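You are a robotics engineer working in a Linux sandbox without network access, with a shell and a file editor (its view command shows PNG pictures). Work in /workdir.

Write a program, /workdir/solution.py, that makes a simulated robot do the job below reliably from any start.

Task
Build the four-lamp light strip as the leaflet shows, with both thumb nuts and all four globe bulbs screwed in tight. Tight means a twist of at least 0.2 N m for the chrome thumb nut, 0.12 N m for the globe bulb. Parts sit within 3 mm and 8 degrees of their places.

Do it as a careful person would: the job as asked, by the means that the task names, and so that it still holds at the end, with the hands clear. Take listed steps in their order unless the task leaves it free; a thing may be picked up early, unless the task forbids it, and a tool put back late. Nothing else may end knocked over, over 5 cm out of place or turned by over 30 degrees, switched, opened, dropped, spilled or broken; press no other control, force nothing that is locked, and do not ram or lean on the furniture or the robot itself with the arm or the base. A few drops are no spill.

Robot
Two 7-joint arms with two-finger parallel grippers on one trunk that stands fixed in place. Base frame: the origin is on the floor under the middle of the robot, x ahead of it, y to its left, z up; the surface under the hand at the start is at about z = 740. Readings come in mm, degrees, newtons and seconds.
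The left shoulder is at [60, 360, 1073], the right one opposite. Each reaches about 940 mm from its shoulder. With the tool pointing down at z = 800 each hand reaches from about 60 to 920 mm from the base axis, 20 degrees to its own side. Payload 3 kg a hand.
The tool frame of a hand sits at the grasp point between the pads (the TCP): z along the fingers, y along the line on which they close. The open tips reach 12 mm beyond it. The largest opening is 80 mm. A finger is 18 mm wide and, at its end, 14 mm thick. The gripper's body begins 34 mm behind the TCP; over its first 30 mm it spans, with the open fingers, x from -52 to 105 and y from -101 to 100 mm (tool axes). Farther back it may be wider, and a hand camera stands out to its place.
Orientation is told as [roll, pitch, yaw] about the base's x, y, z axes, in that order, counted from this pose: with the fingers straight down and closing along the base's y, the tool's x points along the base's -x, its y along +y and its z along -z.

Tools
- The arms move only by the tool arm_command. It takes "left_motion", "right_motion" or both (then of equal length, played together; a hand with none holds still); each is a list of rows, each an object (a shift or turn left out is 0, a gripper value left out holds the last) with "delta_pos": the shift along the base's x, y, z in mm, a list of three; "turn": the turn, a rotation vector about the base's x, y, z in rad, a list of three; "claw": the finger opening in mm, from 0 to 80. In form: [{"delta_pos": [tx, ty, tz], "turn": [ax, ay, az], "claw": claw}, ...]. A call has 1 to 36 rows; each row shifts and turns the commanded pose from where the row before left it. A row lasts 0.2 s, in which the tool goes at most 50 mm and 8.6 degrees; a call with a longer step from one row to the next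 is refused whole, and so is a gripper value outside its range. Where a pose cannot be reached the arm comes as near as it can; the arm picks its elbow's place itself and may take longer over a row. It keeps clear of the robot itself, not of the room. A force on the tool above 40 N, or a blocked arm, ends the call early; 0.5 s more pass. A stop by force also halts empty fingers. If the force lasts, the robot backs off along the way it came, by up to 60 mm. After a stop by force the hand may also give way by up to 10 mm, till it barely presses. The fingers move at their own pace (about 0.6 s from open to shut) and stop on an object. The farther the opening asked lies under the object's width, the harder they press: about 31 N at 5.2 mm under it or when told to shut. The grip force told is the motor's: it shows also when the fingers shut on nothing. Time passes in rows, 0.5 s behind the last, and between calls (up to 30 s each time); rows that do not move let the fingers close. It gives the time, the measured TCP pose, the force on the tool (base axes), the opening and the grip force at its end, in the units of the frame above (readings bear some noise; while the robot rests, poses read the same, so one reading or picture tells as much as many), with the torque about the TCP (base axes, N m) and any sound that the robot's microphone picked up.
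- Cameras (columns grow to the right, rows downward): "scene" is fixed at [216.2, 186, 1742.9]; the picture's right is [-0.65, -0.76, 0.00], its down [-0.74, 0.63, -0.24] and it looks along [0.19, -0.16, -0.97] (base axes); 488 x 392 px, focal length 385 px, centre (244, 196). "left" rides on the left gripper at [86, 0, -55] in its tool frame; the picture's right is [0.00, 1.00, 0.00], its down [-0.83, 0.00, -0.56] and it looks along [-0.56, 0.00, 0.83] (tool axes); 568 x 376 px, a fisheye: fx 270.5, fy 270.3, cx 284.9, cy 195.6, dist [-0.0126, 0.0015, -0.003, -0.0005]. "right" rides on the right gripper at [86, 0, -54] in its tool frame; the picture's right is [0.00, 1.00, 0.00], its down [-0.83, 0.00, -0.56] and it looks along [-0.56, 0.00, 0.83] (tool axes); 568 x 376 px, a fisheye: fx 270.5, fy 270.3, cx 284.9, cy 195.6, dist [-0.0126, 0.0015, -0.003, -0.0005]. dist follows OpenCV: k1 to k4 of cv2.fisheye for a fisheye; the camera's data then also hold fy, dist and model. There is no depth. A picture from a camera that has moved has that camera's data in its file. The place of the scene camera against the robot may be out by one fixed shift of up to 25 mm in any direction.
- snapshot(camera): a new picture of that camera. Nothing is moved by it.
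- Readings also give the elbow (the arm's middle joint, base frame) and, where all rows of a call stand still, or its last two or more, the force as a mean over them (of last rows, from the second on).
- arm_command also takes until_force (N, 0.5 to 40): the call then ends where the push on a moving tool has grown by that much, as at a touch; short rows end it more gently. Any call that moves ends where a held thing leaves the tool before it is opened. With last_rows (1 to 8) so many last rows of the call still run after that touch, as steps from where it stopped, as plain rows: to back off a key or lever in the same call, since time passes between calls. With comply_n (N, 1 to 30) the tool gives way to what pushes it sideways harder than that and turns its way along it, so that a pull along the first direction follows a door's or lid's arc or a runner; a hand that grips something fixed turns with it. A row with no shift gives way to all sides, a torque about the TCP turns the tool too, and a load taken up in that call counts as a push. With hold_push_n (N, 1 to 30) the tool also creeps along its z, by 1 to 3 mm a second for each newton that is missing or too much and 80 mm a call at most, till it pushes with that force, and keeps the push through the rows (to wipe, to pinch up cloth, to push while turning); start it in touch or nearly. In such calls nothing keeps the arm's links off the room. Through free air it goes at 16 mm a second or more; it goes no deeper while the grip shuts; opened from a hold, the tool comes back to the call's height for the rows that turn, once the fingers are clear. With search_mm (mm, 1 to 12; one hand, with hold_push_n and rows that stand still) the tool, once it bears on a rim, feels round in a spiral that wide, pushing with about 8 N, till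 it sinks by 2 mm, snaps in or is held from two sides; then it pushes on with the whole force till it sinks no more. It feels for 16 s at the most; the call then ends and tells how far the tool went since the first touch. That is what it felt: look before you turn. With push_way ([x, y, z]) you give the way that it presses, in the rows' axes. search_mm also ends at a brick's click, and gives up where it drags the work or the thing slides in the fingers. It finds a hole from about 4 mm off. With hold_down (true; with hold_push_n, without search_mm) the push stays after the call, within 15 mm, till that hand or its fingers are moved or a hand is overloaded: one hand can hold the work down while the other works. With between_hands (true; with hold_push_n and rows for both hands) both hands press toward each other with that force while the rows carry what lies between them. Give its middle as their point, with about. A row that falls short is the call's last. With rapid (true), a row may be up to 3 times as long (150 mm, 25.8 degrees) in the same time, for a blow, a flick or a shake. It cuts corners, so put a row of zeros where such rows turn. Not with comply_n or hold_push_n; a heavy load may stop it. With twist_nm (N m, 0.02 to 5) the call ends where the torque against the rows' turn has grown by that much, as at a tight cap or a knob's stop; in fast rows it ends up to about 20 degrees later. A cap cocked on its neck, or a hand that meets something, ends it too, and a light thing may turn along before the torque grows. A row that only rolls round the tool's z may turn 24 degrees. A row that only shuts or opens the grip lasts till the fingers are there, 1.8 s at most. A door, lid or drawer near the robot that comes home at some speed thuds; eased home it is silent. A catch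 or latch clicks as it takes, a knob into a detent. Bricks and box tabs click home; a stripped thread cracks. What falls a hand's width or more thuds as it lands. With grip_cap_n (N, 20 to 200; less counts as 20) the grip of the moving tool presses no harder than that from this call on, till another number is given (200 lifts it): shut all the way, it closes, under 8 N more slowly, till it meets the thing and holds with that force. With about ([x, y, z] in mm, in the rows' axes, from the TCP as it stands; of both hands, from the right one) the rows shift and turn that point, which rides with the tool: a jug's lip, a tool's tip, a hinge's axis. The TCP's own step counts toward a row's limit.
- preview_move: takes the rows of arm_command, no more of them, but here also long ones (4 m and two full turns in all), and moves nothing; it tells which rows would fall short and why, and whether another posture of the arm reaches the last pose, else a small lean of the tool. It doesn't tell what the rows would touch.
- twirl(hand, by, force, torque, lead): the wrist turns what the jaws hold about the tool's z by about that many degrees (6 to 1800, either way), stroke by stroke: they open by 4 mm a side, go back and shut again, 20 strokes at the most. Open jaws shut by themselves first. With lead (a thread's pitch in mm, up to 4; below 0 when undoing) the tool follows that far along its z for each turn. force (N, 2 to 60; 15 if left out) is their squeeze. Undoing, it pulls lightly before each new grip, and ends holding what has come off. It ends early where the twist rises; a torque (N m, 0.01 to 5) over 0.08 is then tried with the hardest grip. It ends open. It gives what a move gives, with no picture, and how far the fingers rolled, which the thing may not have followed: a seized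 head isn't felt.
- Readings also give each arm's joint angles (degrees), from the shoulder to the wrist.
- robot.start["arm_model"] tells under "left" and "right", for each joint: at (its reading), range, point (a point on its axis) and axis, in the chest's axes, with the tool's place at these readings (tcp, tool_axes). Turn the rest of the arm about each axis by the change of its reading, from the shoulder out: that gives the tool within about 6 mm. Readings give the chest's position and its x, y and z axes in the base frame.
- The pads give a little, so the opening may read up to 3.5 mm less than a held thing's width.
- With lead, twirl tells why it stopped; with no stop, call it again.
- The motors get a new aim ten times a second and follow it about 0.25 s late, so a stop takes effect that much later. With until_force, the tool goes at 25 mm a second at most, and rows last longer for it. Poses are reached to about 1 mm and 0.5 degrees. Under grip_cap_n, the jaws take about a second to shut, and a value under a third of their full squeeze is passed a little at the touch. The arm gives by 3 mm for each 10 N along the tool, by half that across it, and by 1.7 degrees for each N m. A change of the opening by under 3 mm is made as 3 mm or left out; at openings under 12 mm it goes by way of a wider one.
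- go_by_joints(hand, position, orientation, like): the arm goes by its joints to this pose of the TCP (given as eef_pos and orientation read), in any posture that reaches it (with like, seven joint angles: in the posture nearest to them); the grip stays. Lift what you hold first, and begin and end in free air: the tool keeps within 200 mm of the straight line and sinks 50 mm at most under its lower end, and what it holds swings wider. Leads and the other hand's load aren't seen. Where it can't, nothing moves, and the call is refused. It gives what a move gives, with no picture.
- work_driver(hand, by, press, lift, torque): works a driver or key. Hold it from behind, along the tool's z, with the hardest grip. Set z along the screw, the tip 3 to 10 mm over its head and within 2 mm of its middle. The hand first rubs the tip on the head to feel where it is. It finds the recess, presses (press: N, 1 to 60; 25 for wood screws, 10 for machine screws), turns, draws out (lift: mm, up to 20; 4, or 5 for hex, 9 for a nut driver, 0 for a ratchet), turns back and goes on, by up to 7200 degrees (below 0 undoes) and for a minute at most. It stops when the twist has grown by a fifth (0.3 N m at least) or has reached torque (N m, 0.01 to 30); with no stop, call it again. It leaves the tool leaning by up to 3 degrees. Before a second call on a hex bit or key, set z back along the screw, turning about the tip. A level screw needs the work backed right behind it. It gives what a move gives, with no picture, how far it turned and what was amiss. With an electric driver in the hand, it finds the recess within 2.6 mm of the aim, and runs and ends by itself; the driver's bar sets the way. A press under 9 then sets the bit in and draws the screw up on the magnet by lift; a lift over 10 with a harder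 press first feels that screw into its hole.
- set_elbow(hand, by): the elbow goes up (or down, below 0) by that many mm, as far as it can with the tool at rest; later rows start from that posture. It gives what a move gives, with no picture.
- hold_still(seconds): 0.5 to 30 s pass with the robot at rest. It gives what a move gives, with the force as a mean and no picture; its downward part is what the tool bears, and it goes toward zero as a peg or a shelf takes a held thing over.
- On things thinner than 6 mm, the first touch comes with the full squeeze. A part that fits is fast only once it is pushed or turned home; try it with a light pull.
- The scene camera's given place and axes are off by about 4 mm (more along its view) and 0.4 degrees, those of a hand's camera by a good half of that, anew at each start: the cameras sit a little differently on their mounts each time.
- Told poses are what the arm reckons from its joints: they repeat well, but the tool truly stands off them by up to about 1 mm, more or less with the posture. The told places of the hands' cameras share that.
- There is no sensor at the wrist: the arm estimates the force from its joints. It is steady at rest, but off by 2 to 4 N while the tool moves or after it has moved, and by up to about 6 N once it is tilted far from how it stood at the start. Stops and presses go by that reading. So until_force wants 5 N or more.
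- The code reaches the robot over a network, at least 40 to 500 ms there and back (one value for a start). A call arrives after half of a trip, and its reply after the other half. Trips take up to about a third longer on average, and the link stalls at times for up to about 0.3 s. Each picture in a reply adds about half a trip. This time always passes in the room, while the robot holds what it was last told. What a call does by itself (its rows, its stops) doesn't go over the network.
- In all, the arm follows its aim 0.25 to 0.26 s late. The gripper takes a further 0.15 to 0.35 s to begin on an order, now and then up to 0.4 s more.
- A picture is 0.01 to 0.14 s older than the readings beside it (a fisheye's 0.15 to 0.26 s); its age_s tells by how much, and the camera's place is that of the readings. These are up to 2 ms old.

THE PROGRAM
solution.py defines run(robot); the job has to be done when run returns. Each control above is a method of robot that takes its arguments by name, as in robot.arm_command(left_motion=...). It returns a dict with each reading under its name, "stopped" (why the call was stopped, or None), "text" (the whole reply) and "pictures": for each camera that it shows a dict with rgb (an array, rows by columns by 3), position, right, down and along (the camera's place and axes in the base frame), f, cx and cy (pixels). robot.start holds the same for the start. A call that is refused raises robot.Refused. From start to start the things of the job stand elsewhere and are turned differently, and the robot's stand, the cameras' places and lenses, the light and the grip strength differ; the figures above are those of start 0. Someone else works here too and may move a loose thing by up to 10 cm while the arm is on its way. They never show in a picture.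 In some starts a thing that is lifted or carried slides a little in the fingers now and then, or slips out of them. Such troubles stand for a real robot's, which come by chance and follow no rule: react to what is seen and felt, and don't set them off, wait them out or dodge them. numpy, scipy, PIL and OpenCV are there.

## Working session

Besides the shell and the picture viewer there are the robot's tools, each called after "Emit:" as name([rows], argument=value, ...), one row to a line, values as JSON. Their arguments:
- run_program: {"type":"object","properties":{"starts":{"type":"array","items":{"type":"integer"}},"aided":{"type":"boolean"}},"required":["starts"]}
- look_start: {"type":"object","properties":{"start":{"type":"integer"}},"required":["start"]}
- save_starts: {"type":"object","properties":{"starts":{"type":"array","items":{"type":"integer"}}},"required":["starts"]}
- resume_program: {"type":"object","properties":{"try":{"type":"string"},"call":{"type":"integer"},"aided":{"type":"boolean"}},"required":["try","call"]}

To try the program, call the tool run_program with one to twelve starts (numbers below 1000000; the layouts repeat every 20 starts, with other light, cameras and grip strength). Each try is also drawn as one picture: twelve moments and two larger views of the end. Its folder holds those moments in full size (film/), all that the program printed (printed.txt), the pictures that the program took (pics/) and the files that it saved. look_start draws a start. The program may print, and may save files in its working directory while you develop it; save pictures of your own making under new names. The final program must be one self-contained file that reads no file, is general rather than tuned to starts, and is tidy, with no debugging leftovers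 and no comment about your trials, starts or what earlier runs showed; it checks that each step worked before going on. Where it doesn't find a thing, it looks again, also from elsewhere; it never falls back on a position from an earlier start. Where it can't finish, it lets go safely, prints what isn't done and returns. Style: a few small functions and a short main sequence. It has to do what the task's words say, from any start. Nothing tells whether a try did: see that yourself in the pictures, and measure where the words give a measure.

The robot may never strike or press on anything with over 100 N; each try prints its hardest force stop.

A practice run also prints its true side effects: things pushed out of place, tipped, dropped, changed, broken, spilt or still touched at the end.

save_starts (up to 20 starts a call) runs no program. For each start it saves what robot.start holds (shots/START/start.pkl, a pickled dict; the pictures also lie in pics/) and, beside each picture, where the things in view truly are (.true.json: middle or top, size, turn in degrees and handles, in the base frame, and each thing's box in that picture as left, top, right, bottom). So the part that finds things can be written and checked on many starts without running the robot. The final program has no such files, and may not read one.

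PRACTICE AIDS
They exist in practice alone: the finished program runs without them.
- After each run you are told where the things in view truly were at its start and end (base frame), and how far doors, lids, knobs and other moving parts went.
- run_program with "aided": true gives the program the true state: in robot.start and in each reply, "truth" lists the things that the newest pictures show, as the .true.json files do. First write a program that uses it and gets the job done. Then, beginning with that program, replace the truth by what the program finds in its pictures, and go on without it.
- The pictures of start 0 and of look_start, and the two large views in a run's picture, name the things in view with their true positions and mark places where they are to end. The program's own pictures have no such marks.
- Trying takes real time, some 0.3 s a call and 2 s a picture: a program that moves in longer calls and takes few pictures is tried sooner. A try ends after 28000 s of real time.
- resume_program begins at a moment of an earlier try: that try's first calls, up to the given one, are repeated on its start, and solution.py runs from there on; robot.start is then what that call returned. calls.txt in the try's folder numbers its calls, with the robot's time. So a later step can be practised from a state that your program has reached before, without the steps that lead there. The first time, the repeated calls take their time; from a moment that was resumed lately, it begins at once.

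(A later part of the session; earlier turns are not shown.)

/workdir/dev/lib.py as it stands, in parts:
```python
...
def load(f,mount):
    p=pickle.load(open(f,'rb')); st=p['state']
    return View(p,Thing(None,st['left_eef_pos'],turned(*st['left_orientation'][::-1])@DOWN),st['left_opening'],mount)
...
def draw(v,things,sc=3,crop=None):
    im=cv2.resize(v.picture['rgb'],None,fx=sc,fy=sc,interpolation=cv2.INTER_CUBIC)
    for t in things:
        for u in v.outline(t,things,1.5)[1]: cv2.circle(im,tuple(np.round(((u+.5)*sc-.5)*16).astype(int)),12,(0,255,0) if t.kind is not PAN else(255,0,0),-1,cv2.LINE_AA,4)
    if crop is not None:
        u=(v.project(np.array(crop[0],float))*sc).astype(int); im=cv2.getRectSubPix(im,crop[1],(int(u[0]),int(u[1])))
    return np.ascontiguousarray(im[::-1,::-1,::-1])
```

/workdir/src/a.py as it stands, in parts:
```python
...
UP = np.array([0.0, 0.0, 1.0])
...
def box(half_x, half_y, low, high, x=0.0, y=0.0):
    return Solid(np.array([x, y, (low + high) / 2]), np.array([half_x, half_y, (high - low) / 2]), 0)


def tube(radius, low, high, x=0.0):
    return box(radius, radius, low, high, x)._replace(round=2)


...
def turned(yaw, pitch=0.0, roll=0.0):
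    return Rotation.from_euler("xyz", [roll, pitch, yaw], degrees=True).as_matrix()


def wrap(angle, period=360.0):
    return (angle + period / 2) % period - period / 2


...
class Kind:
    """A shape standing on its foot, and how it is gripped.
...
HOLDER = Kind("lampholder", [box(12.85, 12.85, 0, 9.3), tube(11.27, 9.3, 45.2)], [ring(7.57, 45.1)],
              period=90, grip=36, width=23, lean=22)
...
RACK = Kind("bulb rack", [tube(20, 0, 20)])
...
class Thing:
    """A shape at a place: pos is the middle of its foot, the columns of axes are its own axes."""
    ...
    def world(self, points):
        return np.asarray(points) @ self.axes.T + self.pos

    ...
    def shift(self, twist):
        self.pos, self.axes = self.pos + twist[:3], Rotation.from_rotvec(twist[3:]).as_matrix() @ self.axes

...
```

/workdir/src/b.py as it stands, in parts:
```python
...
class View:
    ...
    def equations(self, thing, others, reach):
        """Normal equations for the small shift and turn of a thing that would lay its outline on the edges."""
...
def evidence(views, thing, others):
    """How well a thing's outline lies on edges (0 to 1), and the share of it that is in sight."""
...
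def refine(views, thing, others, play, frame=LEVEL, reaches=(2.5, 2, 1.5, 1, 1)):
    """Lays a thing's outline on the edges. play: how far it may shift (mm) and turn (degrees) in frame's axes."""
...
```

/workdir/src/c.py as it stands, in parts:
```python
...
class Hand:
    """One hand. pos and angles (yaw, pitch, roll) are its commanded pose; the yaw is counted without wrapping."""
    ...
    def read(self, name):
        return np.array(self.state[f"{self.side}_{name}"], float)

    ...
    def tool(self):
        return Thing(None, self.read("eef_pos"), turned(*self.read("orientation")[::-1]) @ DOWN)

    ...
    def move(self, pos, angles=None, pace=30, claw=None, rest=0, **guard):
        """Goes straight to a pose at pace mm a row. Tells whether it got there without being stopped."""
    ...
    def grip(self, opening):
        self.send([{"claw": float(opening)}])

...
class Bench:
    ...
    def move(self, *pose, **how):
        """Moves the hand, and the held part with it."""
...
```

```bash
cd /workdir && cat > dev/e_tq2.py <<'E'
def run(robot):
    np.set_printoptions(precision=2, suppress=True, sign=' ', floatmode='fixed')
    f = open('log2.txt', 'w')
    h = Hand(robot, 'left'); h.angles[0] = wrap(h.angles[0] + 100) - 100
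    heard = []
    def send(rows, **g):
        h.send(rows, **g); heard.extend(l for l in h.state['text'].split('\n') if 'heard' in l)
    def rep(tag, n=6):
        Q = []
        for k in range(n): send([{}]); Q.append(h.read('ft_torque')[2])
        T = robot.snapshot(camera='left').get('truth')
        b = [o for o in T if 'bulb' in o['name'] and o['centre'][0] > 470]
        print('%-8s' % tag, h.read('orientation')[2], h.read('opening'), 'T %.3f sd %.3f' % (np.mean(Q), np.std(Q)), [(o['centre'][2], o['yaw']) for o in b], heard or '', file=f, flush=True); heard.clear()
    def turn(deg, per, **g):
        n = max(1, int(round(abs(deg) / per))); w = h.read('joint angles')[6]
        send([{'turn': [0, 0, float(np.radians(deg / n))]}] * n, **g); h.angles[0] += h.read('joint angles')[6] - w
    h.move([484.2, -3, 833], h.angles * [1, 0, 0], rest=2); rep('open')
    h.grip(0); rep('shut')
    for k in range(12): turn(3, 3); rep('undo')
    for k in range(18): turn(-3, 3); rep('on')
    for k in range(10): turn(-7, 3); rep('on7')
    h.grip(74); rep('open')
E
cat src/a.py src/b.py src/c.py dev/e_tq2.py > solution.py
```

```text
(no output)
```

Emit:
resume_program(try="runs/014_start3", call=285, aided=true)

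```text
start 3: the program ran to its end; ended at 1143 s after 344 calls; force stops 0; side effects: none; picture: runs/020_start3/film.png
truly, at the start (base frame, mm): porcelain lampholder middle [333.0, 220.0, 775.0], turned -90.0 degrees; brass lamp sleeve middle [397.0, 222.0, 764.0], turned -90.0 degrees; porcelain lampholder middle [333.0, 155.0, 775.0], turned -90.0 degrees; brass lamp sleeve middle [397.0, 155.0, 764.0], turned -90.0 degrees; porcelain lampholder middle [333.0, -55.0, 775.0], turned -90.0 degrees; brass lamp sleeve middle [397.0, -55.0, 764.0], turned -90.0 degrees; porcelain lampholder middle [333.0, -120.0, 775.0], turned -90.0 degrees; brass lamp sleeve middle [397.0, -122.0, 764.0], turned -90.0 degrees; black spacer middle [333.0, 85.0, 762.0], turned -90.0 degrees; black spacer middle [333.0, 15.0, 762.0], turned -90.0 degrees; chrome lamp cover middle [573.0, 50.0, 762.0], turned -90.0 degrees; chrome thumb nut middle [397.0, 85.0, 761.0], turned -90.0 degrees; chrome thumb nut middle [397.0, 15.0, 761.0], turned -90.0 degrees; globe bulb middle [335.0, 295.0, 789.0], turned -90.0 degrees; globe bulb middle [419.0, 295.0, 789.0], turned -90.0 degrees; globe bulb middle [335.0, -195.0, 789.0], turned -90.0 degrees
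truly, at the end (base frame, mm): brass lamp sleeve middle [486.0, 208.0, 791.0], turned -46.0 degrees; porcelain lampholder middle [484.0, -3.0, 779.0], turned -92.0 degrees; brass lamp sleeve middle [484.0, -3.0, 791.0], turned -30.0 degrees; porcelain lampholder middle [484.0, -108.0, 779.0], turned 179.0 degrees; brass lamp sleeve middle [484.0, -108.0, 791.0], turned 13.0 degrees; chrome lamp cover middle [484.0, 50.0, 768.0], turned -90.0 degrees; chrome thumb nut middle [485.0, 155.0, 788.0], turned -75.0 degrees; chrome thumb nut middle [484.0, -55.0, 788.0], turned -68.0 degrees; globe bulb middle [335.0, 295.0, 789.0], turned -90.0 degrees; globe bulb middle [419.0, 295.0, 789.0], turned -90.0 degrees; globe bulb middle [334.0, -195.0, 789.0], turned -90.0 degrees; globe bulb middle [484.0, -3.0, 820.0], turned -123.0 degrees; lamp parts board middle [455.0, 50.0, 755.0], turned -90.0 degrees; light strip leaflet middle [756.0, -76.0, 873.0], turned -88.0 degrees
```

```bash
cd /workdir; cat runs/020*/log2.txt | cut -c1-200
```

```text
open     -132.9 74.9 T -0.110 sd 0.000 [] 
shut     -132.8 48.8 T -0.162 sd 0.004 [] 
undo     -130.1 48.8 T -0.190 sd 0.000 [] 
undo     -127.2 48.8 T -0.402 sd 0.004 [] 
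undo     -124.3 48.8 T -0.405 sd 0.005 [] 
undo     -121.2 48.8 T -0.403 sd 0.005 [] 
undo     -118.1 48.8 T -0.312 sd 0.004 [] 
undo     -115.4 48.8 T -0.390 sd 0.000 [] 
undo     -112.1 48.8 T -0.353 sd 0.007 [] 
undo     -109.2 48.8 T -0.295 sd 0.005 [] 
undo     -106.1 48.8 T -0.193 sd 0.005 [] 
undo     -103.1 48.8 T -0.222 sd 0.004 [] 
undo     -100.1 48.8 T -0.122 sd 0.004 [] 
undo     -96.9 48.8 T -0.203 sd 0.007 [] 
on       -99.8 48.8 T -0.215 sd 0.005 [] 
on       -103.0 48.8 T -0.225 sd 0.005 [] 
on       -105.7 48.8 T -0.213 sd 0.005 [] 
on       -109.0 48.8 T -0.128 sd 0.004 [] 
on       -111.9 48.8 T -0.100 sd 0.000 [] 
on       -114.6 48.8 T -0.068 sd 0.004 [] 
on       -117.6 48.8 T -0.042 sd 0.004 [] 
on       -120.8 48.8 T 0.083 sd 0.005 [] 
on       -123.6 48.8 T 0.027 sd 0.005 [] 
on       -126.7 48.8 T 0.128 sd 0.004 [] 
on       -129.5 48.8 T 0.100 sd 0.000 [] 
on       -132.6 48.8 T 0.132 sd 0.007 [] 
on       -135.4 48.8 T 0.128 sd 0.004 [] 
on       -137.5 48.8 T 0.752 sd 0.011 [] 
on       -140.6 48.8 T 0.743 sd 0.016 [] 
on       -143.5 48.8 T 0.698 sd 0.007 [] 
on       -146.7 48.8 T 0.727 sd 0.009 [] 
on       -149.2 48.8 T 0.717 sd 0.009 [] 
on7      -156.3 48.8 T 0.777 sd 0.015 [] 
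on7      -163.4 48.8 T 0.675 sd 0.013 [] 
on7      -170.4 48.8 T 0.727 sd 0.012 [] 
on7      -177.3 48.8 T 0.658 sd 0.013 [] 
on7      175.6 48.8 T 0.710 sd 0.006 [] 
on7      168.9 48.8 T 0.738 sd 0.007 [] 
on7      161.7 48.8 T 0.697 sd 0.011 [] 
on7      154.5 48.8 T 0.725 sd 0.010 [] 
on7      147.4 48.8 T 0.737 sd 0.005 [] 
on7      140.6 48.8 T 0.600 sd 0.008 [] 
open     139.1 73.6 T -0.142 sd 0.004 [] 
```

```bash
cd /workdir && cat >> dev/lib.py <<'E'
KINDS={k.name:k for k in globals().values() if isinstance(k,Kind)} if False else {}
for _k in list(globals().values()):
    if isinstance(_k,Kind): KINDS[_k.name]=_k
def loadv(f):
    p=pickle.load(open(f,'rb')); v=load(f,Thing(None,*p['mount']))
    T=[Thing(KINDS[n],a,b) for n,a,b in p['things'] if n in KINDS]
    return v,T,(T[p['held']] if p['held'] is not None else None),p['truth']
def tru(truth,t):
    w={'thumb nut':'nut','back pan':'pan'}.get(t.kind.name,t.kind.name)
    T=[o for o in truth or [] if w in o['name']]
    return min(T,key=lambda o:np.linalg.norm(np.array(o['centre'][:2])-t.pos[:2]))['centre'] if T else None
E
cat > dev/t8.py <<'E'
exec(open('/workdir/dev/lib.py').read())
ims=[]
for i in (58,59,70,71,72):
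    v,T,held,truth=loadv(f'runs/014_start2/v{i:03d}.pkl')
    if not held: continue
    S=[t for t in T if t.kind is not RACK]
    h=min((t for t in T if t.kind is HOLDER),key=lambda t:np.linalg.norm(t.pos-held.pos))
    out=[]
    for play,reaches in ((0.7,(2.5,2,1.5,1,1)),(2,(2.5,2,1.5,1,1)),(2,(5,4,3,2,1.5,1,1))):
        g=Thing(HOLDER,h.pos,h.axes); O=[t for t in S if t is not h]
        refine([v],g,O,[play,play,0,0,0,0],reaches=reaches); out.append((g.pos[:2],round(evidence([v],g,O)[0],2)))
    print(i,h.pos[:2],out,tru(truth,h))
    ims.append(cv2.resize(draw(v,S,3,(h.world([0,0,45]),(600,500))),None,fx=1,fy=1))
cv2.imwrite('m.png',np.hstack([ims[0],ims[-1]]))
E
python3 dev/t8.py
```

```text
58 [485.56  -2.65] [(array([485.48,  -2.74]), np.float64(0.45)), (array([485.25,  -2.88]), np.float64(0.49)), (array([485.02,  -2.97]), np.float64(0.54))] [483.0, -3.0, 779.0]
59 [485.56  -2.65] [(array([485.57,  -2.88]), np.float64(0.48)), (array([484.95,  -3.41]), np.float64(0.6)), (array([483.91,  -3.87]), np.float64(0.68))] [483.0, -4.0, 779.0]
72 [ 486.02 -107.79] [(array([ 485.84, -107.99]), np.float64(0.16)), (array([ 485.74, -108.75]), np.float64(0.29)), (array([ 486.83, -109.62]), np.float64(0.39))] [484.0, -108.0, 779.0]
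```

View /workdir/m.png

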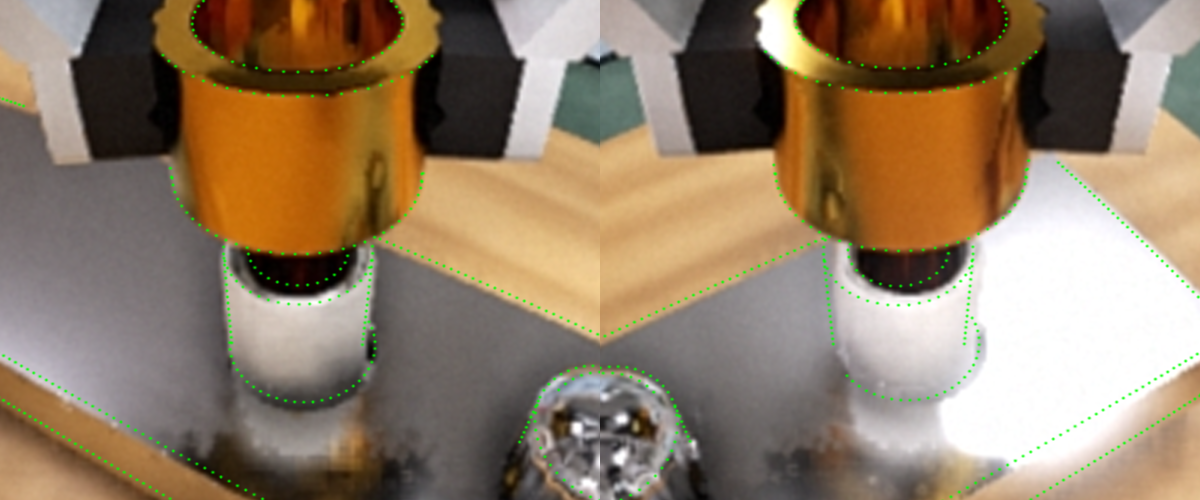

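```bash
cd /workdir && python3 - <<'E'
import pickle,glob
seen=set()
for f in glob.glob('runs/0*/*.txt'):
    for l in open(f,errors='ignore'):
        i=l.find('the commanded pose now')
        if i>=0 and len(l)>i+60: seen.add(l[i:i+260].strip()[:260])
for s in sorted(seen,key=len)[-3:]: print(s)
E
cat > dev/t9.py <<'E'
exec(open('/workdir/dev/lib.py').read())
def track(view, things, others, pivot, reaches=(4,3,2,1.5,1,1)):
    tot=np.zeros(3); stiff=np.diag([1,1,1/np.radians(.3)**2])/2.0**2
    for reach in reaches:
        normal,pull=stiff.copy(),-stiff@tot
        tw=[]
        for t in things:
            w=np.zeros((6,3)); w[0,0]=w[1,1]=w[5,2]=1; w[:3,2]=np.cross(UP,t.pos-pivot); tw.append(w)
            A,b=view.equations(t,others,reach); normal+=w.T@A@w; pull+=w.T@b
        st=np.linalg.solve(normal,pull); tot+=st
        for t,w in zip(things,tw): t.shift(w@st)
    return tot*[1,1,57.3]
for run,rng in (('014_start3',range(8,36,1)),('014_start2',list(range(32,62,2))+[70,71,72])):
  for i in rng:
    v,T,held,truth=loadv(f'runs/{run}/v{i:03d}.pkl')
    S=[t for t in T if t.kind is not RACK]; pan=S[0]
    t0=time.time(); r=track(v,[t for t in S if t is not held],S,pan.pos.copy())
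    print(run[-1],i,v.tool.pos.round(),held.kind.name[:6] if held else '-',r,'%.1fs'%(time.time()-t0))
E
python3 dev/t9.py
```

```text
the commanded pose now lies on the row's line, as far along as the tool got"]
3 8 [333. -55. 861.] - [-0.39  0.03  0.  ] 0.5s
3 9 [332. -56. 820.] - [-0.19 -0.07  0.02] 0.5s
3 10 [484.  -3. 814.] lampho [ 0.16 -0.09 -0.02] 0.5s
3 11 [485.  -3. 844.] - [ 0.07 -0.29 -0.01] 0.5s
3 12 [332. 155. 861.] - [-0.12 -0.01 -0.03] 0.6s
3 13 [332. 155. 820.] - [-0.01  0.16 -0.03] 0.5s
3 14 [484. 103. 814.] lampho [ 0.1   0.07 -0.02] 0.5s
3 15 [484. 102. 844.] - [ 0.16 -0.23 -0.03] 0.5s
3 16 [ 333. -121.  861.] - [0.24 0.2  0.05] 0.5s
3 17 [ 333. -120.  820.] - [-0.24  0.45  0.06] 0.5s
3 18 [ 485. -107.  813.] lampho [0.11 0.02 0.04] 0.5s
3 19 [ 485. -108.  845.] - [ 0.24  0.17 -0.03] 0.7s
3 20 [332. 220. 860.] - [ 0.11 -0.23 -0.06] 0.5s
3 21 [332. 219. 820.] - [-0.24  0.   -0.12] 0.5s
3 22 [485. 207. 813.] lampho [0.18 0.15 0.01] 0.5s
3 23 [485. 208. 845.] - [-0.09 -0.06 -0.03] 0.5s
3 24 [333.  14. 836.] - [ 0.17 -0.08 -0.01] 0.5s
3 25 [333.  14. 794.] - [-0.27  0.02 -0.03] 0.7s
3 26 [484. -55. 824.] spacer [ 0.17 -0.02 -0.01] 0.7s
3 27 [485. -56. 827.] - [-0.07  0.12 -0.04] 0.6s
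3 28 [333.  84. 836.] - [ 0.06 -0.19 -0.06] 0.5s
3 29 [333.  84. 794.] - [-0.17  0.09 -0.05] 0.5s
3 30 [485. 155. 825.] spacer [ 0.15  0.13 -0.06] 0.7s
3 31 [484. 154. 828.] - [-0.1  -0.22 -0.04] 0.6s
3 32 [572.  49. 836.] - [ 0.04 -0.31 -0.03] 0.4s
3 33 [573.  49. 796.] - [ 0.37  0.08 -0.01] 0.5s
3 34 [485.  50. 833.] cover [ 0.3  -0.32 -0.16] 0.4s
3 35 [484.  50. 828.] - [-0.17  0.32 -0.04] 0.4s
2 32 [574.  50. 836.] - [ 0.11 -0.05 -0.04] 0.5s
2 34 [486.  49. 832.] cover [-0.27  0.01 -0.13] 0.4s
2 36 [398.  13. 834.] - [0.01 0.07 0.05] 0.5s
2 38 [485. -56. 822.] thumb  [ 0.17 -0.06 -0.08] 0.4s
2 40 [486. -56. 821.] thumb  [ 0.17 -0.17 -0.04] 0.4s
2 42 [485. -56. 794.] - [-0.16  0.04 -0.17] 0.5s
2 44 [485. -56. 794.] - [-0.7   0.56 -0.18] 0.5s
2 46 [397.  84. 793.] - [-0.12  0.23 -0.03] 0.5s
2 48 [486. 154. 821.] thumb  [-0.64  0.51 -0.11] 0.5s
2 50 [486. 153. 794.] - [-1.32 -0.12 -0.2 ] 0.5s
2 52 [486. 154. 797.] - [-1.98  0.4  -0.13] 0.5s
2 54 [485. 154. 794.] - [-1.78  0.3  -0.13] 0.5s
2 56 [396. -54. 839.] - [-0.88  0.03  0.06] 0.5s
2 58 [485.  -2. 836.] sleeve [-1.25 -0.53 -0.08] 0.5s
2 60 [486.  -3. 836.] sleeve [-1.3  -0.45 -0.06] 0.5s
2 70 [ 397. -122.  839.] - [-1.31 -0.37 -0.  ] 0.5s
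2 71 [ 397. -123.  798.] - [-1.35  0.31  0.09] 0.5s
2 72 [ 486. -109.  837.] sleeve [-1.33 -0.44  0.07] 0.5s
```

```bash
cd /workdir && cat > dev/t10.py <<'E'
exec(open('/workdir/dev/lib.py').read())
RK=Kind('r',[box(25,74,0,18)],period=180); PG=Kind('p',[tube(2.5,0,14)])
ims=[]
for f,c in (('runs/014_start3/v021.pkl',(370,280,760)),('runs/014_start3/v002.pkl',(377,-195,760)),('runs/014_start1/v042.pkl',(333,85,760))):
    v,T,held,truth=loadv(f); z=T[0].pos[2]
    X=[Thing(RK,(377,y,z),turned(90)) for y in(295,-195)]+[Thing(PG,(333,y-.5,z)) for y in(15,85)]
    ims.append(draw(v,X,3,(c,(600,700))))
cv2.imwrite('m.png',np.hstack(ims))
E
python3 dev/t10.py
```

```text
Traceback (most recent call last):
  File "/workdir/dev/t10.py", line 5, in <module>
    v,T,held,truth=loadv(f); z=T[0].pos[2]
                               ~^^^
IndexError: list index out of range
```

View /workdir/m.png

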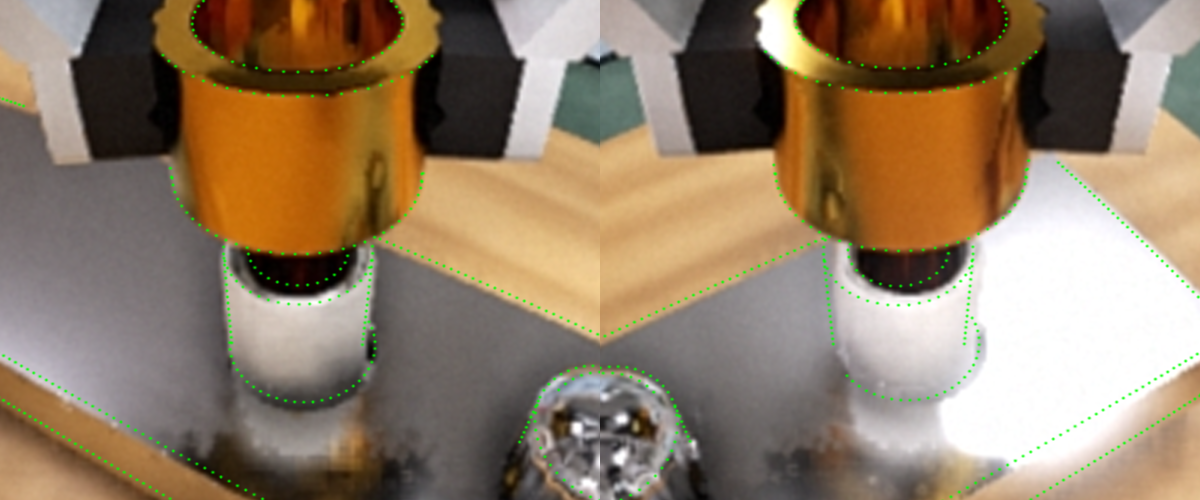

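```bash
cd /workdir && sed -i 's/v002.pkl/v016.pkl/' dev/t10.py && python3 dev/t10.py
```

```text
(no output)
```

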